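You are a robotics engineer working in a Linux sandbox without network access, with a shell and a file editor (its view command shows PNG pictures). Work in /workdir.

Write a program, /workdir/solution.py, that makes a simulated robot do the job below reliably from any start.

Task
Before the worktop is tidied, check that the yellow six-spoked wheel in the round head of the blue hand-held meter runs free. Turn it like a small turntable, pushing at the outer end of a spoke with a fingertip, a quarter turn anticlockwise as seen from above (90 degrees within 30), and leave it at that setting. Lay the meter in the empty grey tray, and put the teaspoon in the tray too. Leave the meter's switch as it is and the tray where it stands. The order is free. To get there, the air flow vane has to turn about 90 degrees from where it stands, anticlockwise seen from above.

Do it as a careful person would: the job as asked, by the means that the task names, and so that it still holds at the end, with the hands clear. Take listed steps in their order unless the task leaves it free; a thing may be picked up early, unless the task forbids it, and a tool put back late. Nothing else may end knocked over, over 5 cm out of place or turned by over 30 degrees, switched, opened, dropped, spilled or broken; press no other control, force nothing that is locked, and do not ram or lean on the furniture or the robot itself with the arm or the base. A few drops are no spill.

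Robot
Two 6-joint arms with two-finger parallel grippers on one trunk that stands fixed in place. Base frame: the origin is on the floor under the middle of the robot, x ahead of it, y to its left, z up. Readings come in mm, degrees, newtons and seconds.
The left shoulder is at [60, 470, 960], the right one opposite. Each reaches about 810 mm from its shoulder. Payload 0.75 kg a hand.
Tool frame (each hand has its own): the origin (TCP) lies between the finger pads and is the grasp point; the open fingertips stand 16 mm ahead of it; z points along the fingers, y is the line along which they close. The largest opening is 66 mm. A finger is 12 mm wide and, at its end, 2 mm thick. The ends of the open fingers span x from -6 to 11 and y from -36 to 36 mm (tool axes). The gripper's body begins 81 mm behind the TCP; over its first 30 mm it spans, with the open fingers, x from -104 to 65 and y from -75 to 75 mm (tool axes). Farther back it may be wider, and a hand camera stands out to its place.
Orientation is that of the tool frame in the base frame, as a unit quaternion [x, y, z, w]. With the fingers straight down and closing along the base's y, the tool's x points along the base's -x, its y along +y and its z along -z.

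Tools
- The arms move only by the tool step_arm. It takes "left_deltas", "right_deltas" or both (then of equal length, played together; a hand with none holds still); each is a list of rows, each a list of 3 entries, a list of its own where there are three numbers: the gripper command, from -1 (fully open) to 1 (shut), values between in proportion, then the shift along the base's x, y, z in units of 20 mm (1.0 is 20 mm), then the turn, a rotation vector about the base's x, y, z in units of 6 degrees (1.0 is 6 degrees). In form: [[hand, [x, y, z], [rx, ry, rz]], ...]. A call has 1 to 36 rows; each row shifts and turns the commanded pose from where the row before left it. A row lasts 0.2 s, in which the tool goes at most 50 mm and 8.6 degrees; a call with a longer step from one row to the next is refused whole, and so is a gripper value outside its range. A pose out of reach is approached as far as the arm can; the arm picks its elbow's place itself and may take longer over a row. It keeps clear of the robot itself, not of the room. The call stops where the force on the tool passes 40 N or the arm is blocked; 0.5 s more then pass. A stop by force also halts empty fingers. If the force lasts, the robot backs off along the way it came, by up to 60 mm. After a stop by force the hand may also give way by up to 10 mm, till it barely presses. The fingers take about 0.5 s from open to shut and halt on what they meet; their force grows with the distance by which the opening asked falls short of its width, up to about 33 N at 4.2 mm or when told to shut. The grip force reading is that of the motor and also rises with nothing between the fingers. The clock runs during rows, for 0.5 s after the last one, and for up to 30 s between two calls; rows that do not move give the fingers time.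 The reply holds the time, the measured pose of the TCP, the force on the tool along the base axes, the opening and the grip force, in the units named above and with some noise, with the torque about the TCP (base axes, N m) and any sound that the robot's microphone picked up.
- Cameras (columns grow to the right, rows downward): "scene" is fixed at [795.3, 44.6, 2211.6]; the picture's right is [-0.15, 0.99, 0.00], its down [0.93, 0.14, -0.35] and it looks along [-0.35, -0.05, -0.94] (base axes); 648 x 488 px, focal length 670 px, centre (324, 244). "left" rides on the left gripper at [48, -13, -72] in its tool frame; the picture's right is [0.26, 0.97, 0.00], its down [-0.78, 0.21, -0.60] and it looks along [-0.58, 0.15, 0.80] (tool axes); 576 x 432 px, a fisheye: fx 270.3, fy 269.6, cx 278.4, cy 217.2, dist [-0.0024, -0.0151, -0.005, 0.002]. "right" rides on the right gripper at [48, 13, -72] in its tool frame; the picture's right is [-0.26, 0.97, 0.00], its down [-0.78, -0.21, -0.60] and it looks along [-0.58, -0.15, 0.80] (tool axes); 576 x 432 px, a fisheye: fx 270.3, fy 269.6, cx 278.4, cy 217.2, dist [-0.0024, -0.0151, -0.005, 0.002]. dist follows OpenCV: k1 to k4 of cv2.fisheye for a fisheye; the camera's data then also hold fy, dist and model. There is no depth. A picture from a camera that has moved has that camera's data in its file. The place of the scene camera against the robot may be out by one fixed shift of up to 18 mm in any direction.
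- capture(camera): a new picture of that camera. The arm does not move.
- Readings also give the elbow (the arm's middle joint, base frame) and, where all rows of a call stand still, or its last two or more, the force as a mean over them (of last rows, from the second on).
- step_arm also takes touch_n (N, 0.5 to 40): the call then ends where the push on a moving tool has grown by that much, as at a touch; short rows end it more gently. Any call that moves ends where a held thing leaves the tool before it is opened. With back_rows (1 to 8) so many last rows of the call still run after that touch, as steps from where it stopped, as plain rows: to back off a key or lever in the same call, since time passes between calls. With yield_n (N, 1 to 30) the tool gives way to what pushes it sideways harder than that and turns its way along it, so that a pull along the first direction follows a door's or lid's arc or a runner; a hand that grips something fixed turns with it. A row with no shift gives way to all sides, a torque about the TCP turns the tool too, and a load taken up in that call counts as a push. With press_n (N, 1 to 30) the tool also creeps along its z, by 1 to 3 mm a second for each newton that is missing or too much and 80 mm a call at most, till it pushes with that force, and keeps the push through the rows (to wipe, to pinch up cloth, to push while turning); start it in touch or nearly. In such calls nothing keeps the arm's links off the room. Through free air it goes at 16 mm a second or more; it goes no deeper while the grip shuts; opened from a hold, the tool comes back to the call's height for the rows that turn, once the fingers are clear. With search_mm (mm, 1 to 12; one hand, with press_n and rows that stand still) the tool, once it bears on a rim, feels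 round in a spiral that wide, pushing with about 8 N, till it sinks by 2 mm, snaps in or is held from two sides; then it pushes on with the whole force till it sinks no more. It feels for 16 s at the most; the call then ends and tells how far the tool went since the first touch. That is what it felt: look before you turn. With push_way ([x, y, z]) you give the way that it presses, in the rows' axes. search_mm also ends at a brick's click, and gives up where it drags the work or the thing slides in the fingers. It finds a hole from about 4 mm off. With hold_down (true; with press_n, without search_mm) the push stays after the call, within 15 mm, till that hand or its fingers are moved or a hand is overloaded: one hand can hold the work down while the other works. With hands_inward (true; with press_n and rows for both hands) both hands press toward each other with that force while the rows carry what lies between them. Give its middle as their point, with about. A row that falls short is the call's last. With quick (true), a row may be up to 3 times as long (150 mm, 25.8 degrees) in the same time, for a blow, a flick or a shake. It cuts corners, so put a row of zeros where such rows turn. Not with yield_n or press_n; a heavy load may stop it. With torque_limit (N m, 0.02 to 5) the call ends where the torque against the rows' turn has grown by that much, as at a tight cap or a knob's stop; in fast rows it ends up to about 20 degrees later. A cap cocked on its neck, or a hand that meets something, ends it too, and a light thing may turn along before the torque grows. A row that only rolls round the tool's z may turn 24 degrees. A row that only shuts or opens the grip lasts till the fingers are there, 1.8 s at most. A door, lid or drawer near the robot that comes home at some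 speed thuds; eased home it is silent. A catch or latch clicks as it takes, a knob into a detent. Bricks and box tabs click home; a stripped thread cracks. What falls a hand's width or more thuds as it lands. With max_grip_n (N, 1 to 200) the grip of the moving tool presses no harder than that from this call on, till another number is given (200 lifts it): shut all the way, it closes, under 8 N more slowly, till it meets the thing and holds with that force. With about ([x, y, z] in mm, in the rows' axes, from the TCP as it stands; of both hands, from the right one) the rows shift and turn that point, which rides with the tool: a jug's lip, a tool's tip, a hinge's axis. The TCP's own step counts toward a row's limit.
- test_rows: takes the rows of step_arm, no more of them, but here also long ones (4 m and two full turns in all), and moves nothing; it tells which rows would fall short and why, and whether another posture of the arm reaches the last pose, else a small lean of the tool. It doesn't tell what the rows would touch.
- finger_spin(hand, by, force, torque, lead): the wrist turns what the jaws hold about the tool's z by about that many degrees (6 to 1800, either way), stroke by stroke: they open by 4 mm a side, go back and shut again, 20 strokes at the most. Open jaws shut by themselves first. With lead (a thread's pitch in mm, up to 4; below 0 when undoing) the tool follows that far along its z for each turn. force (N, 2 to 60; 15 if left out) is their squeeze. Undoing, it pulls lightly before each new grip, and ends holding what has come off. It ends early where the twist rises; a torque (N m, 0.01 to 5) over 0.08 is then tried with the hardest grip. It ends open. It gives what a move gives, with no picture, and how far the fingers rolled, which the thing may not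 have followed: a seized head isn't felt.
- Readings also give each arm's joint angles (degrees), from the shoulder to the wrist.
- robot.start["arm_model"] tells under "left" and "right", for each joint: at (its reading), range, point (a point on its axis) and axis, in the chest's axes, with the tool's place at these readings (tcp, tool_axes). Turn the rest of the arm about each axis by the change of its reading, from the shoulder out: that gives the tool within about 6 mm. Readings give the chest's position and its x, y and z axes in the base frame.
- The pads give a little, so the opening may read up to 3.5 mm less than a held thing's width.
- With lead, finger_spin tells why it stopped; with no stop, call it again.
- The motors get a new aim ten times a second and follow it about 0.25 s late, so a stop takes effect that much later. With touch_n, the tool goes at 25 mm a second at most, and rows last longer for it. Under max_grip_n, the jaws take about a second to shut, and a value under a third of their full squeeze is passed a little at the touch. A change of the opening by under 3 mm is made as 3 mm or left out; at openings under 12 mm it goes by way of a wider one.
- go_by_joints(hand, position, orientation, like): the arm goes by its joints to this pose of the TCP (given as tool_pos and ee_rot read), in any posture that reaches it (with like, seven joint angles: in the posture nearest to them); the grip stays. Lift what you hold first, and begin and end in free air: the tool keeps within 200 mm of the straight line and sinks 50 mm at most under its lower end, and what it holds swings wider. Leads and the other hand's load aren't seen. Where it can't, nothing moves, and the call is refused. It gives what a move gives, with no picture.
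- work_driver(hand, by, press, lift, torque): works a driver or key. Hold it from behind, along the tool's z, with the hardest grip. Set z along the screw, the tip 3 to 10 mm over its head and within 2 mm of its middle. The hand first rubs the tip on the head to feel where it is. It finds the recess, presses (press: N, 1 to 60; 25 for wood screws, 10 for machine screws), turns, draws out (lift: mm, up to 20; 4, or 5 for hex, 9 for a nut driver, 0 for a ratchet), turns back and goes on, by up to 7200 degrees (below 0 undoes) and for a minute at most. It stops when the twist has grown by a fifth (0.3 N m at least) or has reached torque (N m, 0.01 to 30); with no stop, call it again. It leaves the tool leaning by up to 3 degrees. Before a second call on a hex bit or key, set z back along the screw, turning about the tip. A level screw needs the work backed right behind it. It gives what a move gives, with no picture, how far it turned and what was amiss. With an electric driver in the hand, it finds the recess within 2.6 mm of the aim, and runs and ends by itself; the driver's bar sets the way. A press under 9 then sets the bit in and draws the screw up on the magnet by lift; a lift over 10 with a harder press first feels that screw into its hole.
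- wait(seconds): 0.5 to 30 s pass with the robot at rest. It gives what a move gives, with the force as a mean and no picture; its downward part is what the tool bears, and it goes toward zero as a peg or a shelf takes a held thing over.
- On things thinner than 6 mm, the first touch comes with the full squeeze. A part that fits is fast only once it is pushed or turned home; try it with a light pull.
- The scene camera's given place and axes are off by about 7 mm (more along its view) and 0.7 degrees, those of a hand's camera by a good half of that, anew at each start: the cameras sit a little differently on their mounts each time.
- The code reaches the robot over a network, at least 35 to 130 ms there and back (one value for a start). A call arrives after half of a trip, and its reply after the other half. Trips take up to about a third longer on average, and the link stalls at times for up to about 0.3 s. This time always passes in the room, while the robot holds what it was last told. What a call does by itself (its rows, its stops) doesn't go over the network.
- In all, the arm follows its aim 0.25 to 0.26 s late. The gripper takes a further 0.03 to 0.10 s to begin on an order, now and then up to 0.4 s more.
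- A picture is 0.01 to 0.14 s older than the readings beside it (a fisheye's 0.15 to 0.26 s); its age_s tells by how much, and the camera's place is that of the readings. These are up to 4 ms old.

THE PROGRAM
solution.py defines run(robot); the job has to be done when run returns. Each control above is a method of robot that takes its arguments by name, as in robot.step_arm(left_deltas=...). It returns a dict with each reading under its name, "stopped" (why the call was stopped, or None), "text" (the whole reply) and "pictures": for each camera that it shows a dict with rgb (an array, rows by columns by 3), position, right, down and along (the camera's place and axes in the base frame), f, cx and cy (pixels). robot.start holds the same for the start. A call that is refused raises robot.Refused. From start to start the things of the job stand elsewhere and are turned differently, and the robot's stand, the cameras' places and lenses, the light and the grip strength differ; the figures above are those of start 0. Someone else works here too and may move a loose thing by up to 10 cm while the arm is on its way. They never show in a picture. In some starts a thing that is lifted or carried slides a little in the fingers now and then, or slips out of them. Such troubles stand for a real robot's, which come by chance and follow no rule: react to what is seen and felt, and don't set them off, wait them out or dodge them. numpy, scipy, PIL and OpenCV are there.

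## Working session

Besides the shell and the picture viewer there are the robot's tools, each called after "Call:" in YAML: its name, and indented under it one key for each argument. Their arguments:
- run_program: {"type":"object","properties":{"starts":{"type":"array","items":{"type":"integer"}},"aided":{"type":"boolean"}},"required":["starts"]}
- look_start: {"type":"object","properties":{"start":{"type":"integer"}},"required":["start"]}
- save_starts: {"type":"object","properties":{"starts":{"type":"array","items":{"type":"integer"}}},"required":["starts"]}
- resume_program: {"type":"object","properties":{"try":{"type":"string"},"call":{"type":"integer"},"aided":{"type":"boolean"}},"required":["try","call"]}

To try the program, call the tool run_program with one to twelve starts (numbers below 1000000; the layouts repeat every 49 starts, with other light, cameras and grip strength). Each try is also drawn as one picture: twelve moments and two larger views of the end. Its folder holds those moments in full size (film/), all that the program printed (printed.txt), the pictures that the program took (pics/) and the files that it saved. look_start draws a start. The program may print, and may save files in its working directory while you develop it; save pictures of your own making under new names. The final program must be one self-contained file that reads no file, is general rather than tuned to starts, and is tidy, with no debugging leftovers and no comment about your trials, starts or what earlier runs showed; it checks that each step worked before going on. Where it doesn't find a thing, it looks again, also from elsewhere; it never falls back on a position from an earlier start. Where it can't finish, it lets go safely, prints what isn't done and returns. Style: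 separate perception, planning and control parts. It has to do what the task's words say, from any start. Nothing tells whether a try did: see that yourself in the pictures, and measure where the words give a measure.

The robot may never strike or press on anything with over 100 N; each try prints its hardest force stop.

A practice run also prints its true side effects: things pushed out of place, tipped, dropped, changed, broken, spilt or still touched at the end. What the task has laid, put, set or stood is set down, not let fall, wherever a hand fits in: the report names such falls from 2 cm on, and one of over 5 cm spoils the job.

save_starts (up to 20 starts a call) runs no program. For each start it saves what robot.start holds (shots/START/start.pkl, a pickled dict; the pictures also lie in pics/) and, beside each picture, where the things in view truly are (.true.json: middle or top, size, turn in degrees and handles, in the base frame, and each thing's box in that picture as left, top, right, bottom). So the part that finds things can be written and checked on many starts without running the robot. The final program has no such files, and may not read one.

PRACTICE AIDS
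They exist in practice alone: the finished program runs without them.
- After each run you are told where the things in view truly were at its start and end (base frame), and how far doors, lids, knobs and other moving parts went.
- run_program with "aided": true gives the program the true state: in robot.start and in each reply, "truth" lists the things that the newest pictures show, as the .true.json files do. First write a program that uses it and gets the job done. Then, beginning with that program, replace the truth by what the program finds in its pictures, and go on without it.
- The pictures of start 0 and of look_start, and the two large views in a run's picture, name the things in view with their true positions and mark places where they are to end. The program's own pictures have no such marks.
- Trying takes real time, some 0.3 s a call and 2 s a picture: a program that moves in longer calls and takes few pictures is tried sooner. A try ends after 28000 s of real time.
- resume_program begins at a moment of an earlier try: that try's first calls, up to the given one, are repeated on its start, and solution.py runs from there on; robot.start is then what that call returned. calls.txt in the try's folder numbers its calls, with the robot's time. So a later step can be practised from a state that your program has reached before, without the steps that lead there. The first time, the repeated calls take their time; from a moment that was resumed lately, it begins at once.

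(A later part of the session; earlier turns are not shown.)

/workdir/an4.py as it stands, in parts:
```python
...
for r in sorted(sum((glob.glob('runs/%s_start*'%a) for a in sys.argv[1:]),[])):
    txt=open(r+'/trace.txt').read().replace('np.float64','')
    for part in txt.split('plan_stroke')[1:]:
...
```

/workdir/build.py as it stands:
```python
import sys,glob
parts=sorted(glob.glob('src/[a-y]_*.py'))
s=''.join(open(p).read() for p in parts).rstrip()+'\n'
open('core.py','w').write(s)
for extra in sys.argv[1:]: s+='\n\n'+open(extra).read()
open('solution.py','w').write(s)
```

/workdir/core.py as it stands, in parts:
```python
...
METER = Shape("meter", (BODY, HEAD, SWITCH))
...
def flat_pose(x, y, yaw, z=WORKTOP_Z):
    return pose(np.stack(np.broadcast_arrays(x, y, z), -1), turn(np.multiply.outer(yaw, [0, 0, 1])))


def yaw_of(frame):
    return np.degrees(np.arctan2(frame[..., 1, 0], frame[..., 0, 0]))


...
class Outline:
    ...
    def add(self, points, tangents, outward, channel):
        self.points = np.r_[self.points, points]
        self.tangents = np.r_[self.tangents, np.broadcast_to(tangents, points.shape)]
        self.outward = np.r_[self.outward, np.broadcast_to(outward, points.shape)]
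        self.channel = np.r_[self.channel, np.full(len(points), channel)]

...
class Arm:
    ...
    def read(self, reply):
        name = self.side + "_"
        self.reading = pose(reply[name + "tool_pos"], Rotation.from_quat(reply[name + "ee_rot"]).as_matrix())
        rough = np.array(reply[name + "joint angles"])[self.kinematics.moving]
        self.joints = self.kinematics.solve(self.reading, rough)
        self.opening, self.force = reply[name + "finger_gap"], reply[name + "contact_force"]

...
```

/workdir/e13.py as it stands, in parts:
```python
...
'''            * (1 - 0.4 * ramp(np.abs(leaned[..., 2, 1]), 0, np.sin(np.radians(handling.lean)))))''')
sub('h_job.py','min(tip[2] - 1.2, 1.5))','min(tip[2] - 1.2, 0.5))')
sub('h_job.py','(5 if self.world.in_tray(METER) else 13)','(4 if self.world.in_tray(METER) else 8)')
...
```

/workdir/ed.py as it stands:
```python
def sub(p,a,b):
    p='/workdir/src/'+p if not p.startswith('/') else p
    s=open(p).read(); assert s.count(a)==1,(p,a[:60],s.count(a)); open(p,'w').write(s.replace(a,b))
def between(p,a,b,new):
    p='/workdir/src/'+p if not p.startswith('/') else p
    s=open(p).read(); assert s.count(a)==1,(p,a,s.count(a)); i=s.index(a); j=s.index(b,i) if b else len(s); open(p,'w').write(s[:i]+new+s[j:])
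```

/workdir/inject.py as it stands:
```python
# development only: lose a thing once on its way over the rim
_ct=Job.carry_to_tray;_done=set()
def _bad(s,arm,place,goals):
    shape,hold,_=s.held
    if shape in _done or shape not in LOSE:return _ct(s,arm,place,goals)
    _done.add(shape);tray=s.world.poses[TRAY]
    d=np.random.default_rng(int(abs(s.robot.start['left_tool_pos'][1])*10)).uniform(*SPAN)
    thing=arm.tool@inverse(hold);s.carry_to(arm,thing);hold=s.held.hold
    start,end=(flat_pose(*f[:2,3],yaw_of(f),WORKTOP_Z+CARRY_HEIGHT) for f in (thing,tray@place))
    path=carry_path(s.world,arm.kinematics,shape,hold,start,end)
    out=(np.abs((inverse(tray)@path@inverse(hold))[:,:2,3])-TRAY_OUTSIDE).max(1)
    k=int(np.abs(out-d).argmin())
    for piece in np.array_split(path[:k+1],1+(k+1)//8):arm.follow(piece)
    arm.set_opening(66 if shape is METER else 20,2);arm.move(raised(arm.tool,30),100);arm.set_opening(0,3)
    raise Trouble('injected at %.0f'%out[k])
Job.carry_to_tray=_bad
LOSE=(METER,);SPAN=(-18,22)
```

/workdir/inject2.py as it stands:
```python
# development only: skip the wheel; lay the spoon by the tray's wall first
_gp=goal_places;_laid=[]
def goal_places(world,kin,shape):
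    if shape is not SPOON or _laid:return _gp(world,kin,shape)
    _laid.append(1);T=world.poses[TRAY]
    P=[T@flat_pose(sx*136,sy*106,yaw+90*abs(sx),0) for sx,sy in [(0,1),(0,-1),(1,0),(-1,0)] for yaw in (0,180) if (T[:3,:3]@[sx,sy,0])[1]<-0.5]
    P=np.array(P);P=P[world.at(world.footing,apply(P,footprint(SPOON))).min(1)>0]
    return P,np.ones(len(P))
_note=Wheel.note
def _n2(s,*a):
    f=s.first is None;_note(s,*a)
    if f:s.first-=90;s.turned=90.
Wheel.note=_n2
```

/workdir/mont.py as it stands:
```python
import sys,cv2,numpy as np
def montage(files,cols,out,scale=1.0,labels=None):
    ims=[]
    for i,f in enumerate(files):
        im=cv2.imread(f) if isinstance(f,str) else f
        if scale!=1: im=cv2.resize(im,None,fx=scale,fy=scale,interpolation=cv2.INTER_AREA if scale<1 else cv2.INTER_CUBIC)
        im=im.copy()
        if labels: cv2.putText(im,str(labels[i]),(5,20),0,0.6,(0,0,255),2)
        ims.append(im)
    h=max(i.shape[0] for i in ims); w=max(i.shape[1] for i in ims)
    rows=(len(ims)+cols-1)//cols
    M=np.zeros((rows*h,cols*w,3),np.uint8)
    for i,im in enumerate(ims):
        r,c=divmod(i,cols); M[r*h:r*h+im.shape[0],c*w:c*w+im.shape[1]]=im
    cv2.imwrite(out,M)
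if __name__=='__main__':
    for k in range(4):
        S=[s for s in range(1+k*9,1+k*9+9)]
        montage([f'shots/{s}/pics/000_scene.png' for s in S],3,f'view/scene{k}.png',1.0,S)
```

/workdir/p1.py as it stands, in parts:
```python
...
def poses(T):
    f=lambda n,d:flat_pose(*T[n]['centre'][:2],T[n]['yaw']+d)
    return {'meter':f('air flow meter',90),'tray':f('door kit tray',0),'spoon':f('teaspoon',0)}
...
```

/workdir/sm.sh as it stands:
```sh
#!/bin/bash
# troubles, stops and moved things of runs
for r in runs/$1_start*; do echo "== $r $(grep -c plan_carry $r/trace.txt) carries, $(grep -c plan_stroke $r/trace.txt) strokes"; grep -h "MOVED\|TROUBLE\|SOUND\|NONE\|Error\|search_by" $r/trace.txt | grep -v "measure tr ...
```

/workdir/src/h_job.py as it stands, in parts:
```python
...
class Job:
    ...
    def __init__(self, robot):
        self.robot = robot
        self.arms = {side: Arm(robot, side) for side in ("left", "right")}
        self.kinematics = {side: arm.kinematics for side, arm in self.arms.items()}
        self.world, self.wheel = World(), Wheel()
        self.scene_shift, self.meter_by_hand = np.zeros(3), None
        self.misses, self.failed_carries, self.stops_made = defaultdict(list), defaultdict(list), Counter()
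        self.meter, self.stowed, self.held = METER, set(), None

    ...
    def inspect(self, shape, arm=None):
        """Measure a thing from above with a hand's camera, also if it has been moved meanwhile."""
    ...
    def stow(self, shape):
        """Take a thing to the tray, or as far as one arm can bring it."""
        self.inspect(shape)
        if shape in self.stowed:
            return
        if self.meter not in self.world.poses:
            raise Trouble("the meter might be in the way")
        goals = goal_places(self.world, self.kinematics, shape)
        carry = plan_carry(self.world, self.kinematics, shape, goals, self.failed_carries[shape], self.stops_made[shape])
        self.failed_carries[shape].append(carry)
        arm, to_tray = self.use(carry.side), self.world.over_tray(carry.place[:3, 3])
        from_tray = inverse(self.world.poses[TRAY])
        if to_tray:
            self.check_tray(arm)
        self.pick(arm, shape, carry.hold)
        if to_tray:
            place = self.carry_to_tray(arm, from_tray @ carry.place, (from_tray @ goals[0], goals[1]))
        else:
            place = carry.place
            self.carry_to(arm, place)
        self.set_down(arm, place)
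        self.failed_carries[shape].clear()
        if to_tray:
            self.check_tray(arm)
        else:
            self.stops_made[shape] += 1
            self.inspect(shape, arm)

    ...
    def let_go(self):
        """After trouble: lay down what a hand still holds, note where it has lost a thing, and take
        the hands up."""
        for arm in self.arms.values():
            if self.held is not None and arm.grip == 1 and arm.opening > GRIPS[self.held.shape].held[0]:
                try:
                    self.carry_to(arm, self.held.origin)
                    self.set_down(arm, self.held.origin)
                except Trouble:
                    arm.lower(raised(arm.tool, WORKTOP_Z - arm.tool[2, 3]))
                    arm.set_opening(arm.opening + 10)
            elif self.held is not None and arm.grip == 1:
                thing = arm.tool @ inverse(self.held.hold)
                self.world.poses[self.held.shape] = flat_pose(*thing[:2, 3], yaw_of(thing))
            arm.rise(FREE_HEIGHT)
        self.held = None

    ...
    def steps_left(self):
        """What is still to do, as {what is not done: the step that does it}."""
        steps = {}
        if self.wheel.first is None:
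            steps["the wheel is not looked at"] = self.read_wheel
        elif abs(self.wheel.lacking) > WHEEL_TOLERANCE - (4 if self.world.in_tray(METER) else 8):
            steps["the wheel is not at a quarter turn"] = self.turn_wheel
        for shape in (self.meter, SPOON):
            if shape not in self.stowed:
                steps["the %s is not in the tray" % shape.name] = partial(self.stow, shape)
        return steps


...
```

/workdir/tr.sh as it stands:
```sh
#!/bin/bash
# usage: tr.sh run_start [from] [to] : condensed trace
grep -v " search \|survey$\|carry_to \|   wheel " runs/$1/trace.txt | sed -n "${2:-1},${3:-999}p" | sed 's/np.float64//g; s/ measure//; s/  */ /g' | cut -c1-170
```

```bash
cd /workdir && for s in 34 35 36 37 14; do echo == $s; ./tr.sh 027_start$s | sed -n '/stow teaspoon/,$p' | grep "plan_carry\|MOVED\|TROUBLE\|touch_down\|teaspoon 30\|NONE" | grep -v "tray 6" | cut -c1-135; done
```

```text
== 34
183.1 #104 teaspoon 30 0.97 [ 406. -421.2 915. ] y166 t0.0 TRUE [ 406. -420. 922.] 166 t0
183.1 #104 plan_carry right 0.14 hold [-19. 0.2 16. ] y0 p-0 place [ 346.2 -257. 915. ] y177 t0.0 rel [ 0. -106. 0.] y180 t0.0
185.2 #106 teaspoon 30 0.8 [ 409.7 -421.8 915. ] y166 t0.0 TRUE [ 406. -420. 922.] 166 t0
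201.0 #118 touch_down [-0.5 -0.1 0.5] F[-6.1 -0.3 10.8] slack 199
203.0 #119 MOVED teaspoon [-1. -4. 0.]
205.5 #121 TROUBLE stopped in row 6 (right hand): the held thing left the tool; the commanded pose is now thed one
213.6 #126 teaspoon 30 0.94 [ 409.3 -424.9 915. ] y167 t0.0 TRUE [ 409. -424. 922.] 166 t13
213.6 #126 plan_carry right 0.90 hold [-15.6 0.2 17.5] y0 p12 place [ 349.3 -193.1 918. ] y-3 t0.0 rel [ 0. -42. 3.] y-0 t0.0
222.3 #131 teaspoon 30 0.71 [ 413.5 -425.9 915. ] y167 t0.0 TRUE [ 409. -424. 922.] 166 t13
237.1 #142 touch_down [ 0.1 0.2 -0.1] F[-7.3 0.3 9.8] slack 235
266.0 #162 touch_down [-0.2 1.2 8.7] F[-3.8 -4.2 7.9] slack 150
282.0 #170 teaspoon 30 0.48 [ 354.1 -200.2 918. ] y-18 t0.0 TRUE [ 352. -200. 926.] -19 t13
== 35
 96.1 #56 teaspoon 30 0.96 [ 444.1 -292.5 915. ] y134 t0.0 TRUE [ 444. -287. 922.] 134 t0
 96.1 #56 plan_carry right 0.14 hold [-19. 0.2 16. ] y0 p-0 place [ 412.6 -228.2 915. ] y-179 t0.0 rel [-136. 0. -0.] y90 t0.0
 99.6 #58 teaspoon 30 0.77 [ 450.1 -295.5 915. ] y133 t0.0 TRUE [ 444. -287. 922.] 134 t0
103.7 #60 MOVED teaspoon [-97. 17. 0.]
103.7 #61 teaspoon 6 0.01 NONE TRUE [ 348. -269. 922.] 137 t18
103.7 #61 TROUBLE the teaspoon was lost from sight
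112.3 #66 teaspoon 30 0.92 [ 354.6 -276.4 915. ] y136 t0.0 TRUE [ 348. -269. 922.] 137 t18
112.3 #66 plan_carry right 0.93 hold [-11. -0.2 16. ] y180 p-0 place [451.4 -91.2 918. ] y91 t0.0 rel [ -0. -42. 3.] y-0 t0.0
119.4 #70 teaspoon 30 0.88 [ 349.7 -270.9 915. ] y136 t0.0 TRUE [ 348. -269. 922.] 137 t18
133.8 #81 touch_down [-0.5 -0.4 0.9] F[ 2.3 1.2 16.8] slack 215
135.9 #82 MOVED teaspoon [-2. -2. 0.]
159.9 #104 touch_down [ 0.4 -0.4 -1. ] F[-13.6 -14.5 0.6] slack 61
162.8 #106 MOVED air flow meter [-2. 0. 0.]
171.1 #111 teaspoon 30 0.67 [443.3 -93.7 918. ] y87 t0.0 TRUE [441. -95. 926.] 92 t18
== 36
 90.5 #54 teaspoon 30 0.98 [ 449. -304.4 915. ] y-61 t0.0 TRUE [ 451. -304. 922.] -57 t0
 90.5 #54 plan_carry right 0.14 hold [-19. 0.2 16. ] y0 p-0 place [ 315.9 -133.1 915. ] y160 t0.0 rel [ 0. 106. 0.] y-0 t0.0
 94.6 #56 teaspoon 30 0.82 [ 448. -302.7 915. ] y-61 t0.0 TRUE [ 451. -304. 922.] -57 t0
111.1 #70 touch_down [ 1. -1.2 0.4] F[-0.2 -1.4 10.4] slack 152
138.0 #90 touch_down [ 1.3 -0.8 -0.1] F[-5.2 -6.3 8.2] slack 147
149.5 #97 teaspoon 30 0.68 [ 317.1 -137.4 915. ] y160 t0.0 TRUE [ 313. -134. 922.] 165 t5
157.7 #101 teaspoon 30 0.66 [ 319.7 -138.5 915. ] y160 t0.0 TRUE [ 313. -134. 922.] 165 t5
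157.7 #101 plan_carry right 0.10 hold [-13.3 5.2 17.3] y-6 p19 place [354.5 -85.4 918. ] y-20 t0.0 rel [-20. 48. 3.] y180 t0.0
164.6 #105 teaspoon 30 0.61 [ 319.5 -136.6 915. ] y159 t0.0 TRUE [ 313. -134. 922.] 165 t5
178.5 #116 touch_down [-0.6 0.1 3.6] F[-5.6 -8. 7.9] slack 226
204.4 #136 touch_down [ 0.3 0.4 12.1] F[-18.5 -19.9 -3. ] slack 35
217.8 #144 teaspoon 30 0.57 [362.6 -84.6 918. ] y-1 t0.0 TRUE [361. -80. 926.] 3 t13
== 37
 93.8 #57 teaspoon 30 1.0 [ 494.8 -300.8 915. ] y-110 t0.0 TRUE [ 498. -297. 922.] -110 t0
 93.8 #57 plan_carry right 0.17 hold [-31.7 -0.1 18. ] y180 p20 place [374.2 -58.8 915. ] y-52 t0.0 rel [ 0. 106. 0.] y180 t0.0
100.5 #60 teaspoon 30 0.89 [ 495.1 -297. 915. ] y-112 t0.0 TRUE [ 498. -297. 922.] -110 t0
116.5 #74 touch_down [ 0.3 -1.4 0.4] F[-1.5 -1.6 7.5] slack 42
118.5 #75 MOVED teaspoon [-2. 1. 0.]
121.1 #77 TROUBLE stopped in row 7 (right hand): the held thing left the tool; the commanded pose is now thed one
133.4 #84 teaspoon 30 0.78 [ 515.8 -284.4 915. ] y-113 t0.0 TRUE [ 519. -283. 922.] -115 t13
133.4 #84 plan_carry right 0.79 hold [-22.2 0.2 15.8] y0 p-12 place [434.5 -12.5 918. ] y128 t0.0 rel [ 0. 30. 3.] y0 t0.0
142.1 #90 teaspoon 30 0.69 [ 520.2 -282.6 915. ] y-115 t0.0 TRUE [ 519. -283. 922.] -115 t13
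157.0 #102 touch_down [-0.2 -1.4 3.6] F[-12.8 -6.7 2.4] slack 38
180.2 #119 touch_down [2. 0.9 3.5] F[-7.9 -7.8 2.1] slack 37
183.6 #121 MOVED air flow meter [-2. -1. 0.]
183.6 #121 MOVED door kit tray [-2. -2. 0.]
195.1 #127 teaspoon 30 0.55 [443.8 -16.4 918. ] y122 t0.0 TRUE [440. -5. 927.] 119 t33
== 14
 99.2 #59 teaspoon 30 0.96 [ 514.2 -267.6 915. ] y-121 t0.0 TRUE [ 505. -259. 922.] -129 t0
 99.2 #59 plan_carry right 0.15 hold [-22.2 0.2 15.8] y0 p-12 place [ 420.5 -136.2 915. ] y-170 t0.0 rel [ -0. -106. 0.] y180 t0.0
101.7 #61 teaspoon 30 0.67 [ 517.3 -262.6 915. ] y-121 t0.0 TRUE [ 505. -259. 922.] -129 t0
117.9 #75 touch_down [-0.6 -0.7 3. ] F[-16.9 -9.8 -5.7] slack 37
119.9 #76 MOVED teaspoon [ 2. -2. 1.]
141.1 #93 touch_down [-0.9 0.7 -3.7] F[-11.3 -9.5 0.6] slack 40
151.7 #100 teaspoon 30 0.71 [ 434.4 -138.7 915. ] y-171 t0.0 TRUE [ 418. -132. 922.] -178 t0
161.0 #105 teaspoon 30 0.74 [ 434.4 -139.3 915. ] y-170 t0.0 TRUE [ 418. -132. 922.] -178 t0
161.0 #105 plan_carry right 0.16 hold [-19. 0.2 16. ] y0 p-0 place [409.6 -73.2 918. ] y10 t0.0 rel [ 0. -42. 3.] y0 t0.0
166.2 #109 teaspoon 30 0.58 [ 428.9 -134.2 915. ] y-171 t0.0 TRUE [ 418. -132. 922.] -178 t0
176.6 #117 MOVED air flow meter [-1. 2. 0.]
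176.6 #117 MOVED door kit tray [0. 2. 0.]
178.0 #118 MOVED door kit tray [-1. 2. 0.]
181.3 #121 touch_down [ 1.8 -2.2 -0.3] F[-5.9 -6.7 7. ] slack 70
183.2 #122 MOVED teaspoon [ 0. -5. 1.]
210.9 #143 touch_down [-1. 0.8 0.1] F[-6.7 -9.3 5.9] slack 66
225.2 #151 teaspoon 30 0.91 [410.3 -62.1 918. ] y12 t0.0 TRUE [407. -71. 926.] 6 t0
```

```bash
cd /workdir && cat > an7.py <<'EOF'
import glob,re
for r in sorted(glob.glob('runs/0[12]*_start*')):
    try: L=open(r+'/trace.txt').read().split('\n')
    except: continue
    for i,l in enumerate(L):
        if 'TROUBLE' in l and ('left the tool' in l or 'not in the fingers' in l):
            pk=[x for x in L[:i] if ' pick ' in x][-1].split()[2:];ch=[x for x in L[:i] if 'check_hold' in x]
            n=sum(' pick ' in x for x in L[:i])
            print(r[5:],pk,'pick no',n,l.split('TROUBLE')[1][:20],'|',ch[-1].split('check_hold')[1][:95] if ch else '')
import collections
c=collections.Counter()
for r in sorted(glob.glob('runs/0[12]*_start*')):
    try: T=open(r+'/trace.txt').read()
    except: continue
    c['runs']+=1
    for m in re.finditer(r' pick \w+ (\w+)',T):c[m[1]]+=1
print(c)
EOF
python an7.py
```

```text
012_start25 ['pick', 'left', 'teaspoon'] pick no 6  the teaspoon is not |  gap 6.0 hold [-15.6  -0.   17.5] y0 p12.0 thing [429.  -75.9 917. ] y-40 t0.3 slack 38
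012_start6 ['pick', 'left', 'meter'] pick no 1  the left arm was st |  gap 54.5 hold [-2.5  0.3 28. ] y0 p34.5 thing [407.1 161.3 915.1] y123 t0.4 slack 216
014_start0 ['pick', 'right', 'teaspoon'] pick no 3  stopped in row 7 (r |  gap 6.0 hold [-11.  -0.  16.] y180 p-0.0 thing [ 513.8 -347.   913.8] y100 t0.2 slack 118
014_start12 ['pick', 'left', 'meter'] pick no 1  stopped in row 7 (l |  gap 54.4 hold [-11.6   0.2  20.6] y0 p0.4 thing [482.9 188.  914.9] y114 t0.5 slack 61
014_start12 ['pick', 'right', 'meter'] pick no 4  stopped in row 7 (r |  gap 55.9 hold [-25.8 -16.8  23.8] y-170 p34.2 thing [366.  157.9 915.5] y77 t3.4 slack 23
014_start12 ['pick', 'right', 'meter'] pick no 9  stopped in row 9 (r |  gap 54.4 hold [-15.3  -0.2  23.9] y-1 p-11.3 thing [ 393.6 -312.7  969. ] y78 t1.5 slack 198
014_start25 ['pick', 'left', 'meter'] pick no 4  stopped in row 10 ( |  gap 54.5 hold [-24.2  -0.2  24.9] y-180 p20.2 thing [521.6 328.7 962. ] y-13 t0.6 slack 157
017_start25 ['pick', 'left', 'teaspoon'] pick no 3  the teaspoon is not |  gap 6.8 hold [-31.7  -0.   18. ] y180 p20.0 thing [482.1  99.5 972.5] y-118 t7.7 slack 38
018_start14 ['pick', 'left', 'meter'] pick no 1  stopped in row 7 (l |  gap 54.3 hold [-14.6   0.2  21.6] y0 p-11.7 thing [457.6 299.4 915.1] y159 t0.5 slack 91
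018_start14 ['pick', 'left', 'meter'] pick no 2  stopped in row 7 (l |  gap 54.3 hold [-5.5  0.3 22.9] y-0 p20.3 thing [457.6 300.5 915.1] y159 t0.2 slack 204
022_start0 ['pick', 'left', 'meter'] pick no 1  stopped in row 7 (l |  gap 54.3 hold [-8.8  0.4 23.3] y-0 p11.7 thing [438.1 307.2 914.5] y-178 t0.3 slack 187
022_start0 ['pick', 'right', 'meter'] pick no 3  stopped in row 7 (r |  gap 55.8 hold [-23.2   2.   24.3] y-176 p34.2 thing [424.9 132.8 915.6] y76 t0.4 slack 23
022_start25 ['pick', 'left', 'teaspoon'] pick no 4  stopped in row 7 (l |  gap 1.5 hold [-39.2  -0.   15.3] y0 p-20.0 thing [414.6 -80.  912.6] y-78 t9.8 slack 37
023_start26 ['pick', 'right', 'teaspoon'] pick no 2  stopped in row 7 (r |  gap 6.1 hold [-22.2  -0.   15.8] y0 p-12.0 thing [ 417.6 -215.6  915.6] y-169 t0.5 slack 83
023_start32 ['pick', 'left', 'meter'] pick no 1  stopped in row 7 (l |  gap 54.4 hold [-11.6   0.2  20.9] y0 p0.7 thing [351.1 290.  967.3] y147 t1.3 slack 184
025_start3 ['pick', 'left', 'meter'] pick no 1  stopped in row 7 (l |  gap 54.3 hold [-10.1  -0.2  23.1] y-180 p19.8 thing [486.3 202.1 915.3] y-89 t0.2 slack 112
026_start15 ['pick', 'right', 'teaspoon'] pick no 3  stopped in row 6 (r |  gap 5.9 hold [-11.  -0.  16.] y180 p-0.0 thing [ 477.4 -280.6  907.1] y126 t0.4 slack 117
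026_start15 ['pick', 'right', 'teaspoon'] pick no 4  stopped in row 6 (r |  gap 6.1 hold [-19.  -0.  16.] y0 p-0.0 thing [ 479.5 -288.5  908.4] y126 t0.1 slack 116
026_start3 ['pick', 'right', 'teaspoon'] pick no 3  stopped in row 7 (r |  gap 5.9 hold [-19.  -0.  16.] y0 p-0.0 thing [ 417.9 -255.7  915.2] y-147 t1.0 slack 145
027_start34 ['pick', 'right', 'teaspoon'] pick no 3  stopped in row 6 (r |  gap 6.2 hold [-19.    0.2  16. ] y0 p-0.0 thing [ 409.2 -425.6  915.5] y166 t0.3 slack 198
027_start37 ['pick', 'right', 'teaspoon'] pick no 2  stopped in row 7 (r |  gap 6.8 hold [-31.7  -0.1  18. ] y180 p20.0 thing [ 493.4 -300.7  915.1] y-113 t0.2 slack 42
Counter({'meter': 129, 'teaspoon': 112, 'runs': 73})
```

```bash
cd /workdir && sed -n '/^_note/,$p' inject2.py > skipwheel.py && sed -i 's/LOSE=(METER,);SPAN=(-18,22)/LOSE=(SPOON,);SPAN=(-30,30)/' inject.py && python build.py trace.py inject.py skipwheel.py
```

```text
(no output)
```

Call:
run_program:
  starts: [2,16,19,24,36]
  aided: true

```text
start 2: the program ran to its end; ended at 329 s after 163 calls; force stops 0; side effects: none; picture: runs/028_start2/film.png
truly, at the start (base frame, mm): air flow vane middle [351.0, 248.0, 925.0], turned to -0.0 degrees (shut 0.0, open 360.0); air flow meter middle [408.0, 270.0, 929.0], turned 110.0 degrees; door kit tray top [397.0, 4.0, 918.0], turned 81.0 degrees; teaspoon middle [346.0, -301.0, 922.0], turned 31.0 degrees; door kit tray middle [397.0, 4.0, 935.0], turned 81.0 degrees; air flow meter switch middle [464.0, 290.0, 956.0], turned to -0.0 degrees (shut 0.0, open 50.0); first wood screw middle [600.0, 210.0, 973.0], slid to -0.0 (shut 0.0, open 20.0); oak knob middle [555.0, 310.0, 929.0], turned -90.0 degrees; second wood screw middle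 [600.0, 110.0, 973.0], slid to -0.0 (shut 0.0, open 20.0); third wood screw middle [600.0, 10.0, 953.0], slid to 20.5 (shut 0.0, open 20.0); first panel cam middle [585.0, -220.0, 933.0], turned to 0.0 degrees (shut 0.0, open 180.0); fixing rail middle [600.0, 110.0, 938.0], turned -90.0 degrees; driver battery release key middle [611.0, 413.0, 951.0], turned to -0.0 degrees (shut 0.0, open 14.0); first standing dowel middle [660.0, -160.0, 946.0], slid to 0.0 (shut 0.0, open 11.0); drawer side panel middle [620.0, -280.0, 924.0], turned -90.0 degrees; second panel cam middle [585.0, -340.0, 933.0], turned to 0.0 degrees (shut 0.0, open 180.0)
truly, at the end (base frame, mm): air flow vane middle [419.0, -61.0, 929.0], turned to 0.0 degrees (shut 0.0, open 360.0); air flow meter middle [429.0, -1.0, 933.0], turned 171.0 degrees; door kit tray top [397.0, 4.0, 918.0], turned 81.0 degrees; teaspoon middle [355.0, -64.0, 946.0], turned 66.0 degrees; moisture meter switch middle [597.0, -576.0, 956.0], turned to -0.0 degrees (shut 0.0, open 50.0); battery pack middle [608.0, 471.0, 951.0], turned -85.0 degrees; moisture meter middle [637.0, -581.0, 929.0], turned -98.0 degrees; driver battery release key middle [611.0, 413.0, 951.0], turned to -0.0 degrees (shut 0.0, open 14.0)
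truly, parts that move: air flow vane turns from 0 (shut) to 360 (open) degrees: -0 at the start, -0 to -0 on the way, 0 at the end; air flow meter switch turns from 0 (shut) to 50 (open) degrees: -0 at the start, -0 to -0 on the way, -0 at the end; first wood screw slides from 0 (shut) to 20 (open) mm: -0 at the start, -0 to -0 on the way, -0 at the end; second wood screw slides from 0 (shut) to 20 (open) mm: -0 at the start, -0 to -0 on the way, -0 at the end; third wood screw slides from 0 (shut) to 20 (open) mm: 20.5 at the start, 20.5 to 20.5 on the way, 20.5 at the end; first panel cam turns from 0 (shut) to 180 (open) degrees: 0 at the start, 0 to 0 on the way, 0 at the end; driver battery release key turns from 0 (shut) to 14 (open) degrees: -0 at the start, -0 to -0 on the way, -0 at the end; first standing dowel slides from 0 (shut) to 11 (open) mm: 0 at the start, 0 to 0 on the way, 0 at the end
Trouble: injected at -27.
Trouble: the teaspoon was lost from sight.
Trouble: the teaspoon was lost from sight.
Trouble: the teaspoon was lost from sight.
Trouble: the teaspoon was lost from sight.
Trouble: the teaspoon was lost from sight.
Trouble: the teaspoon was lost from sight.
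Not done: the teaspoon is not in the tray.
t 329 calls 163 wheel 89.8

start 16: the program ran to its end; ended at 572 s after 306 calls; force stops 0; side effects: teaspoon was dropped, not set down; picture: runs/028_start16/film.png
truly, at the start (base frame, mm): air flow vane middle [319.0, 181.0, 925.0], turned to -0.0 degrees (shut 0.0, open 360.0); air flow meter middle [378.0, 198.0, 929.0], turned 106.0 degrees; door kit tray top [369.0, 6.0, 918.0], turned -157.0 degrees; teaspoon middle [430.0, -287.0, 922.0], turned -63.0 degrees; air flow meter switch middle [436.0, 214.0, 956.0], turned to -0.0 degrees (shut 0.0, open 50.0); door kit tray middle [369.0, 6.0, 935.0], turned -157.0 degrees; first wood screw middle [600.0, 210.0, 973.0], slid to -0.0 (shut 0.0, open 20.0); second wood screw middle [600.0, 110.0, 973.0], slid to -0.0 (shut 0.0, open 20.0); oak knob middle [555.0, 310.0, 929.0], turned -90.0 degrees; fixing rail middle [600.0, 110.0, 938.0], turned -90.0 degrees; third wood screw middle [600.0, 10.0, 953.0], slid to 20.5 (shut 0.0, open 20.0); first panel cam middle [585.0, -220.0, 933.0], turned to 0.0 degrees (shut 0.0, open 180.0); driver battery release key middle [611.0, 413.0, 951.0], turned to -0.0 degrees (shut 0.0, open 14.0); first standing dowel middle [660.0, -160.0, 946.0], slid to 0.0 (shut 0.0, open 11.0); cross screwdriver middle [700.0, 90.0, 929.0], turned -87.0 degrees; drawer side panel middle [620.0, -280.0, 924.0], turned -90.0 degrees
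truly, at the end (base frame, mm): air flow vane middle [421.0, 49.0, 929.0], turned to 0.0 degrees (shut 0.0, open 360.0); air flow meter middle [364.0, 25.0, 933.0], turned -67.0 degrees; door kit tray top [369.0, 6.0, 918.0], turned -157.0 degrees; teaspoon middle [383.0, -92.0, 922.0], turned 20.0 degrees; cabinet leg middle [580.0, 630.0, 955.0], turned -90.0 degrees; moisture meter switch middle [597.0, -576.0, 956.0], turned to -0.0 degrees (shut 0.0, open 50.0); battery pack middle [608.0, 471.0, 951.0], turned -85.0 degrees; driver battery release key middle [611.0, 413.0, 951.0], turned to -0.0 degrees (shut 0.0, open 14.0); moisture meter middle [637.0, -581.0, 929.0], turned -98.0 degrees; screw carton middle [600.0, 750.0, 942.0], turned -82.0 degrees
truly, parts that move: air flow vane turns from 0 (shut) to 360 (open) degrees: -0 at the start, -0 to -0 on the way, 0 at the end; air flow meter switch turns from 0 (shut) to 50 (open) degrees: -0 at the start, -0 to -0 on the way, -0 at the end; first wood screw slides from 0 (shut) to 20 (open) mm: -0 at the start, -0 to -0 on the way, -0 at the end; second wood screw slides from 0 (shut) to 20 (open) mm: -0 at the start, -0 to -0 on the way, -0 at the end; third wood screw slides from 0 (shut) to 20 (open) mm: 20.5 at the start, 20.5 to 20.5 on the way, 20.5 at the end; first panel cam turns from 0 (shut) to 180 (open) degrees: 0 at the start, 0 to 0 on the way, 0 at the end; driver battery release key turns from 0 (shut) to 14 (open) degrees: -0 at the start, -0 to -0 on the way, -0 at the end; first standing dowel slides from 0 (shut) to 11 (open) mm: 0 at the start, 0 to 0 on the way, 0 at the end
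Trouble: injected at 18.
Trouble: the teaspoon is not where it seemed to be.
Trouble: the teaspoon is nowhere to be seen.
Trouble: the teaspoon is nowhere to be seen.
Trouble: the teaspoon is nowhere to be seen.
Trouble: the teaspoon is nowhere to be seen.
Trouble: the teaspoon is nowhere to be seen.
Not done: the teaspoon is not in the tray.
t 572 calls 306 wheel 89.6

start 19: the program ran to its end; ended at 141 s after 89 calls; force stops 0; side effects: none; picture: runs/028_start19/film.png
truly, at the start (base frame, mm): air flow vane middle [384.0, 104.0, 925.0], turned to -0.0 degrees (shut 0.0, open 360.0); air flow meter middle [444.0, 97.0, 929.0], turned 83.0 degrees; door kit tray top [385.0, -60.0, 918.0], turned 180.0 degrees; teaspoon middle [336.0, -202.0, 922.0], turned 17.0 degrees; door kit tray middle [385.0, -60.0, 935.0], turned 180.0 degrees; air flow meter switch middle [504.0, 90.0, 956.0], turned to -0.0 degrees (shut 0.0, open 50.0); second wood screw middle [600.0, 60.0, 973.0], slid to -0.0 (shut 0.0, open 20.0); first wood screw middle [600.0, 160.0, 973.0], slid to -0.0 (shut 0.0, open 20.0); fixing rail middle [600.0, 60.0, 938.0], turned -90.0 degrees; oak knob middle [555.0, 260.0, 929.0], turned -90.0 degrees; first standing dowel middle [660.0, -210.0, 946.0], slid to 0.0 (shut 0.0, open 11.0)
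truly, at the end (base frame, mm): air flow vane middle [328.0, -52.0, 929.0], turned to 0.0 degrees (shut 0.0, open 360.0); air flow meter middle [389.0, -45.0, 933.0], turned 97.0 degrees; door kit tray top [385.0, -60.0, 918.0], turned 180.0 degrees; teaspoon middle [374.0, -117.0, 926.0], turned 3.0 degrees; moisture meter switch middle [597.0, -626.0, 956.0], turned to -0.0 degrees (shut 0.0, open 50.0); moisture meter middle [637.0, -631.0, 929.0], turned -98.0 degrees
truly, parts that move: air flow vane turns from 0 (shut) to 360 (open) degrees: -0 at the start, -0 to -0 on the way, 0 at the end; air flow meter switch turns from 0 (shut) to 50 (open) degrees: -0 at the start, -0 to -0 on the way, -0 at the end; second wood screw slides from 0 (shut) to 20 (open) mm: -0 at the start, -0 to -0 on the way, -0 at the end; first wood screw slides from 0 (shut) to 20 (open) mm: -0 at the start, -0 to -0 on the way, -0 at the end; first standing dowel slides from 0 (shut) to 11 (open) mm: 0 at the start, 0 to 0 on the way, 0 at the end; driver battery release key turns from 0 (shut) to 14 (open) degrees: -0 at the start, -0 to -0 on the way, -0 at the end; cordless driver trigger slides from 0 (shut) to 7 (open) mm: -0 at the start, -0 to -0 on the way, -0 at the end; driver chuck turns from 0 (shut) to 360 (open) degrees: -0 at the start, -0 to -0 on the way, -0 at the end
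Trouble: injected at -21.
t 141 calls 89 wheel 90.2

start 24: the program ran to its end; ended at 309 s after 168 calls; force stops 0; side effects: none; picture: runs/028_start24/film.png
truly, at the start (base frame, mm): air flow vane middle [482.0, 159.0, 925.0], turned to -0.0 degrees (shut 0.0, open 360.0); air flow meter middle [460.0, 216.0, 929.0], turned -159.0 degrees; door kit tray top [380.0, -27.0, 918.0], turned -4.0 degrees; teaspoon middle [373.0, -238.0, 922.0], turned -105.0 degrees; door kit tray middle [380.0, -27.0, 935.0], turned -4.0 degrees; air flow meter switch middle [439.0, 272.0, 956.0], turned to -0.0 degrees (shut 0.0, open 50.0); oak knob middle [555.0, 260.0, 929.0], turned -90.0 degrees; first wood screw middle [600.0, 160.0, 973.0], slid to -0.0 (shut 0.0, open 20.0); second wood screw middle [600.0, 60.0, 973.0], slid to -0.0 (shut 0.0, open 20.0); third wood screw middle [600.0, -40.0, 953.0], slid to 20.5 (shut 0.0, open 20.0); fixing rail middle [600.0, 60.0, 938.0], turned -90.0 degrees; driver battery release key middle [611.0, 364.0, 951.0], turned to -0.0 degrees (shut 0.0, open 14.0); first panel cam middle [585.0, -270.0, 933.0], turned to 0.0 degrees (shut 0.0, open 180.0); battery pack middle [608.0, 421.0, 951.0], turned -85.0 degrees; first standing dowel middle [660.0, -210.0, 946.0], slid to 0.0 (shut 0.0, open 11.0); cross screwdriver middle [700.0, 40.0, 929.0], turned -87.0 degrees
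truly, at the end (base frame, mm): air flow vane middle [441.0, -15.0, 929.0], turned to 0.0 degrees (shut 0.0, open 360.0); air flow meter middle [380.0, -11.0, 933.0], turned -94.0 degrees; door kit tray top [380.0, -27.0, 918.0], turned -4.0 degrees; teaspoon middle [386.0, -92.0, 948.0], turned -27.0 degrees; cabinet leg middle [580.0, 580.0, 955.0], turned -90.0 degrees; moisture meter switch middle [597.0, -625.0, 956.0], turned to -0.0 degrees (shut 0.0, open 50.0); second panel cam middle [585.0, -390.0, 933.0], turned to 0.0 degrees (shut 0.0, open 180.0); screw carton middle [600.0, 700.0, 942.0], turned -82.0 degrees; battery pack middle [608.0, 421.0, 951.0], turned -85.0 degrees; moisture meter middle [638.0, -631.0, 929.0], turned -98.0 degrees
truly, parts that move: air flow vane turns from 0 (shut) to 360 (open) degrees: -0 at the start, -0 to -0 on the way, 0 at the end; air flow meter switch turns from 0 (shut) to 50 (open) degrees: -0 at the start, -0 to -0 on the way, -0 at the end; first wood screw slides from 0 (shut) to 20 (open) mm: -0 at the start, -0 to -0 on the way, -0 at the end; second wood screw slides from 0 (shut) to 20 (open) mm: -0 at the start, -0 to -0 on the way, -0 at the end; third wood screw slides from 0 (shut) to 20 (open) mm: 20.5 at the start, 20.5 to 20.5 on the way, 20.5 at the end; driver battery release key turns from 0 (shut) to 14 (open) degrees: -0 at the start, -0 to -0 on the way, -0 at the end; first panel cam turns from 0 (shut) to 180 (open) degrees: 0 at the start, 0 to 0 on the way, 0 at the end; first standing dowel slides from 0 (shut) to 11 (open) mm: 0 at the start, 0 to 0 on the way, 0 at the end
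Trouble: injected at -5.
Trouble: no arm can take the teaspoon there.
Trouble: the teaspoon is not where it seemed to be.
Trouble: the teaspoon is not where it seemed to be.
Trouble: the teaspoon is not where it seemed to be.
Trouble: the teaspoon is not where it seemed to be.
Trouble: the teaspoon is not where it seemed to be.
Not done: the teaspoon is not in the tray.
t 309 calls 168 wheel 89.8

start 36: the program ran to its end; ended at 164 s after 100 calls; force stops 0; side effects: teaspoon was dropped, not set down; picture: runs/028_start36/film.png
truly, at the start (base frame, mm): air flow vane middle [316.0, 394.0, 925.0], turned to -0.0 degrees (shut 0.0, open 360.0); air flow meter middle [308.0, 334.0, 929.0], turned -7.0 degrees; door kit tray top [354.0, -32.0, 918.0], turned 162.0 degrees; teaspoon middle [451.0, -304.0, 922.0], turned -57.0 degrees; air flow meter switch middle [301.0, 274.0, 956.0], turned to -0.0 degrees (shut 0.0, open 50.0); oak knob middle [555.0, 310.0, 929.0], turned -90.0 degrees; first wood screw middle [600.0, 210.0, 973.0], slid to -0.0 (shut 0.0, open 20.0); driver battery release key middle [611.0, 414.0, 951.0], turned to -0.0 degrees (shut 0.0, open 14.0); battery pack middle [608.0, 471.0, 951.0], turned -85.0 degrees; moisture meter switch middle [597.0, -575.0, 956.0], turned to -0.0 degrees (shut 0.0, open 50.0); fixing rail middle [600.0, 110.0, 938.0], turned -90.0 degrees; second panel cam middle [585.0, -340.0, 933.0], turned to 0.0 degrees (shut 0.0, open 180.0); door kit tray middle [354.0, -32.0, 935.0], turned 162.0 degrees; moisture meter middle [638.0, -581.0, 929.0], turned -98.0 degrees; second standing dowel middle [660.0, -400.0, 946.0], slid to 0.0 (shut 0.0, open 11.0); third wood screw middle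 [600.0, 10.0, 953.0], slid to 20.5 (shut 0.0, open 20.0)
truly, at the end (base frame, mm): air flow vane middle [421.0, -34.0, 929.0], turned to -0.0 degrees (shut 0.0, open 360.0); air flow meter middle [363.0, -15.0, 933.0], turned -108.0 degrees; door kit tray top [354.0, -32.0, 918.0], turned 162.0 degrees; teaspoon middle [365.0, -99.0, 926.0], turned 166.0 degrees; moisture meter switch middle [597.0, -575.0, 956.0], turned to -0.0 degrees (shut 0.0, open 50.0); cabinet leg middle [580.0, 630.0, 955.0], turned -90.0 degrees; battery pack middle [608.0, 471.0, 951.0], turned -85.0 degrees; moisture meter middle [638.0, -581.0, 929.0], turned -98.0 degrees; driver battery release key middle [611.0, 414.0, 951.0], turned to -0.0 degrees (shut 0.0, open 14.0)
truly, parts that move: air flow vane turns from 0 (shut) to 360 (open) degrees: -0 at the start, -0 to -0 on the way, -0 at the end; air flow meter switch turns from 0 (shut) to 50 (open) degrees: -0 at the start, -0 to -0 on the way, -0 at the end; first wood screw slides from 0 (shut) to 20 (open) mm: -0 at the start, -0 to -0 on the way, -0 at the end; driver battery release key turns from 0 (shut) to 14 (open) degrees: -0 at the start, -0 to -0 on the way, -0 at the end; moisture meter switch turns from 0 (shut) to 50 (open) degrees: -0 at the start, -0 to -0 on the way, -0 at the end; second panel cam turns from 0 (shut) to 180 (open) degrees: 0 at the start, 0 to 0 on the way, 0 at the end; second standing dowel slides from 0 (shut) to 11 (open) mm: 0 at the start, 0 to 0 on the way, 0 at the end; third wood screw slides from 0 (shut) to 20 (open) mm: 20.5 at the start, 20.5 to 20.5 on the way, 20.5 at the end
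Trouble: injected at -18.
Trouble: the teaspoon is not where it seemed to be.
t 164 calls 100 wheel 90.4
```

```bash
cd /workdir && cat lp.py | head -40; for s in 2 16 24; do echo == $s; grep -v "carry_to\|   wheel" runs/028_start$s/trace.txt | sed -n '/TROUBLE injected/,$p' | sed 's/np.float64//g; s/ measure//; s/  */ /g' | cut -c1-130 | head -18; done
```

```text
import pickle,cv2,numpy as np,sys
from mont import montage
from core import *
SH={'toppled meter':TOPPLED,'meter':METER,'tray':TRAY,'teaspoon':SPOON}
def entries(run):
    L=pickle.load(open(f'runs/{run}/log.pkl','rb'))
    for e in L: e['picture']['rgb']=cv2.imdecode(e['picture']['rgb'],1)
    return L
def view_of(e):
    v=View(e['picture'],e['camera']);v.free=np.unpackbits(e['free'])[:432*576].reshape(432,576).copy();return v
def draw(e,pose_=None):
    v=view_of(e);im=e['picture']['rgb'][...,::-1].copy()
    cs,_=cv2.findContours(v.free,cv2.RETR_LIST,cv2.CHAIN_APPROX_NONE);cv2.drawContours(im,cs,-1,(0,0,255),1)
    sh=SH[e['shape']]
    for F,c in ((e['guess'],(0,255,255)),(e['pose'] if pose_ is None else pose_,(0,255,0))):
        if F is None: continue
        for b in sh.boxes:
            for p in v.project(apply(F,border(*b[:4],[b[4] if sh is not SPOON else 6],6))):cv2.circle(im,tuple(int(x) for x in p),1,c,-1)
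    return im
if __name__=='__main__':
    ims=[];lab=[];C={}
    for a in sys.argv[1:]:
        run,ns=a.split(':');L=C.setdefault(run,None) or entries(run);C[run]=L
        for n in ns.split(','):
            sh={'o':'toppled meter','m':'meter','t':'tray','s':'teaspoon'}[n[0]]
            e=[e for e in L if e['n']==int(n[1:]) and e['shape']==sh][-1];ims.append(draw(e));lab.append(run[9:]+' '+n)
    montage(ims,2 if len(ims)<=4 else 3,'view/m.png',1 if len(ims)<=4 else 0.85,lab)
== 2
133.4 #80 TROUBLE injected at -27
133.4 #80 survey
137.7 #82 search teaspoon 0.23 NONE TRUE [355. -64. 946.] 66 t22
137.7 #82 stow teaspoon
144.6 #85 teaspoon 30 0.33 [362.4 -65.6 915. ] y71 t0.0 TRUE [355. -64. 946.] 66 t22
144.6 #85 plan_carry left 0.18 hold [-11.3 0.2 18.2] y0 p27 place [365.5 14.9 918. ] y74 t0.0 rel [ 0. 36. 3.] y-8 t0.0
148.8 #86 check_tray left
154.3 #89 tray 30 0.44 [24 43 11 20] 0.95 [399.2 10. 913.1] y82 t2.6 TRUE [397. 4. 935.] 81 t0
154.3 #89 meter 30 0.76 [40 59 42 24] 0.99 [436.5 6.1 922.2] y-98 t2.6 spoke 29.8 TRUE [429. -1. 933.] -99 t0 w0.0
154.3 #89 pick left teaspoon 
159.5 #92 teaspoon 30 0.21 NONE TRUE [355. -64. 946.] 66 t22
159.5 #92 TROUBLE the teaspoon was lost from sight
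159.5 #92 survey
165.8 #94 search teaspoon 0.22 NONE TRUE [355. -64. 946.] 66 t22
165.8 #94 stow teaspoon
172.6 #97 teaspoon 30 0.31 [360.3 -63.3 915. ] y67 t0.0 TRUE [355. -64. 946.] 66 t22
172.6 #97 plan_carry right 0.10 hold [-7.8 -0.2 15.8] y180 p-12 place [361.3 -5. 918. ] y-90 t0.0 rel [-20. 42. 3.] y-172 t0.0
172.6 #97 check_tray right
== 16
135.6 #82 TROUBLE injected at 18
135.6 #82 survey
139.2 #84 search teaspoon 0.17 NONE TRUE [383. -92. 922.] 20 t13
139.2 #84 stow teaspoon
144.8 #87 teaspoon 30 0.18 NONE TRUE [383. -92. 922.] 20 t13
144.8 #87 search teaspoon 0.21 NONE TRUE [383. -92. 922.] 20 t13
146.4 #89 teaspoon 30 0.19 NONE TRUE [383. -92. 922.] 20 t13
146.4 #89 search teaspoon 0.22 NONE TRUE [383. -92. 922.] 20 t13
146.4 #89 TROUBLE the teaspoon is not where it seemed to be
146.4 #89 survey
150.5 #91 search teaspoon 0.16 NONE TRUE [383. -92. 922.] 20 t13
150.5 #91 stow teaspoon
150.5 #91 search_by_hand teaspoon
156.3 #94 tray 30 0.45 [ 6 48 13 13] 0.82 [375.9 9.9 913.6] y23 t2.5 TRUE [369. 6. 935.] -157 t0
156.3 #94 search teaspoon 0.02 NONE TRUE [383. -92. 922.] 20 t13
166.2 #98 tray 30 0.5 [24 6 38 14] 0.77 [370.8 4.3 916. ] y23 t3.5 TRUE [369. 6. 935.] -157 t0
166.2 #98 search teaspoon 0.02 NONE TRUE [383. -92. 922.] 20 t13
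175.7 #102 search teaspoon 0.3 NONE TRUE [383. -92. 922.] 20 t13
== 24
147.4 #86 TROUBLE injected at -5
147.4 #86 survey
153.8 #88 search teaspoon 0.22 NONE TRUE [386. -92. 948.] -27 t20
153.8 #88 stow teaspoon
159.8 #91 teaspoon 30 0.25 [387.8 -82.6 915. ] y-16 t0.0 TRUE [386. -92. 948.] -27 t20
159.8 #91 TROUBLE no arm can take the teaspoon there
159.8 #91 survey
167.6 #93 search teaspoon 0.23 NONE TRUE [386. -92. 948.] -27 t20
167.6 #93 stow teaspoon
173.5 #96 teaspoon 30 0.24 NONE TRUE [386. -92. 948.] -27 t20
173.5 #96 search teaspoon 0.08 NONE TRUE [386. -92. 948.] -27 t20
175.2 #98 teaspoon 30 0.24 NONE TRUE [386. -92. 948.] -27 t20
175.2 #98 search teaspoon 0.08 NONE TRUE [386. -92. 948.] -27 t20
175.2 #98 TROUBLE the teaspoon is not where it seemed to be
175.2 #98 survey
179.2 #100 search teaspoon 0.22 NONE TRUE [386. -92. 948.] -27 t20
179.2 #100 stow teaspoon
179.2 #100 search_by_hand teaspoon
```

```bash
cd /workdir && python lp.py 028_start2:s85,s92 028_start16:s87,s89 028_start24:s91,s96
```

```text
(no output)
```

View /workdir/view/m.png

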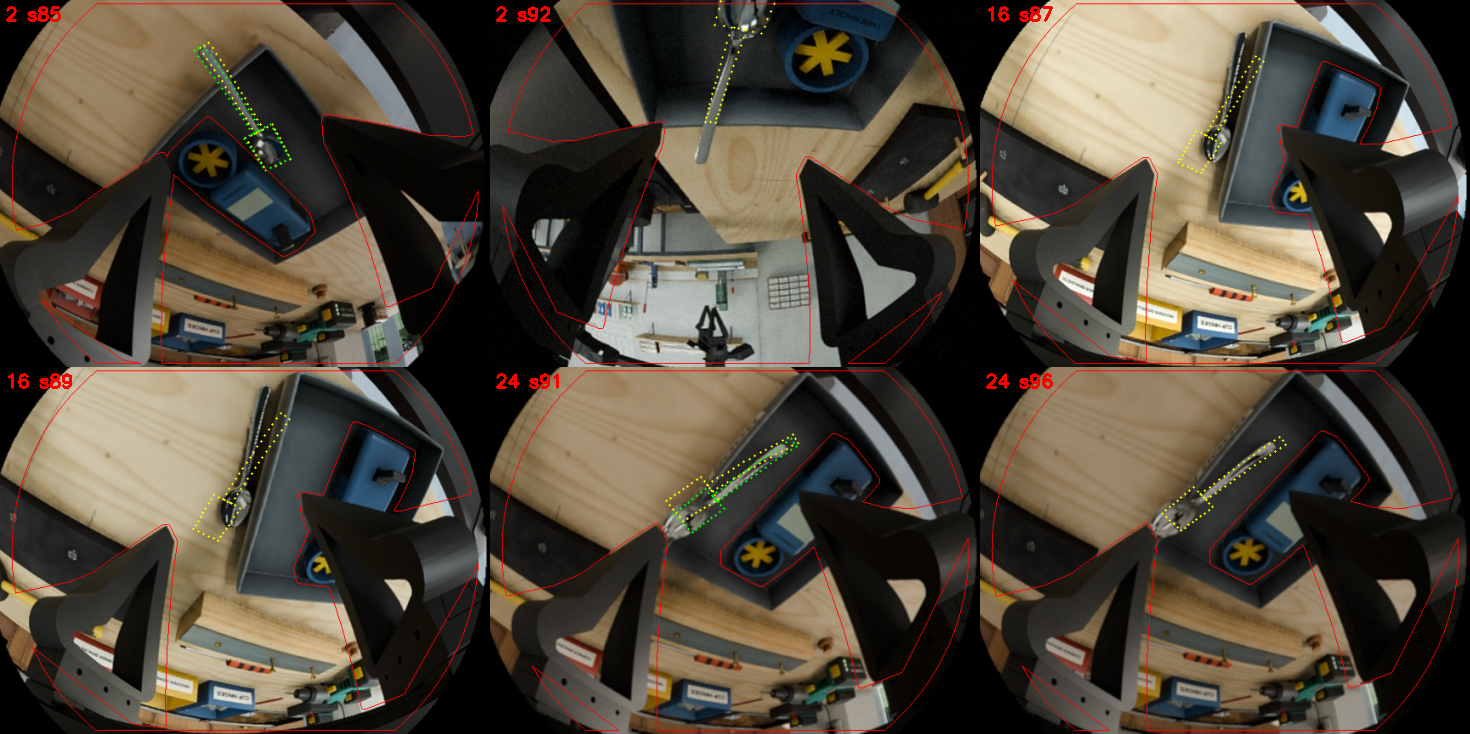

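```bash
cd /workdir && cat > e16.py <<'EOF'
from ed import *
J='h_job.py'
sub(J,'self.meter, self.stowed, self.held = METER, set(), None','self.meter, self.held, self.stowed, self.fallen = METER, None, set(), set()')
sub(J,'''        """Take a thing to the tray, or as far as one arm can bring it."""
        self.inspect(shape)
        if shape in self.stowed:
            return
''','''        """Take a thing to the tray, or as far as one arm can bring it. What has fallen into the tray
        is laid anew."""
        fallen = shape in self.fallen
        self.fallen.discard(shape)
        self.inspect(shape)
        if shape in self.stowed and not fallen:
            return
''')
sub(J,'''                self.world.poses[self.held.shape] = flat_pose(*thing[:2, 3], yaw_of(thing))
''','''                self.world.poses[self.held.shape] = flat_pose(*thing[:2, 3], yaw_of(thing))
                self.fallen.add(self.held.shape)
''')
sub(J,'''            if shape not in self.stowed:
                steps''','''            if shape not in self.stowed - self.fallen:
                steps''')
EOF
python e16.py; python build.py trace.py; cat >> sm.sh <<'EOF'
EOF
cat > res.py <<'EOF'
"""judge runs from their last truth + report"""
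import sys,glob,os
for r in sorted(glob.glob('runs/%s_start*'%sys.argv[1])): print(r,os.listdir(r));break
EOF
python res.py 028
```

```text
runs/028_start16 ['film', 'mov.pkl', 'calls.txt', 'solution.py', 'trace.txt', 'printed.txt', 'pics', 'log.pkl', 'film.png']
```

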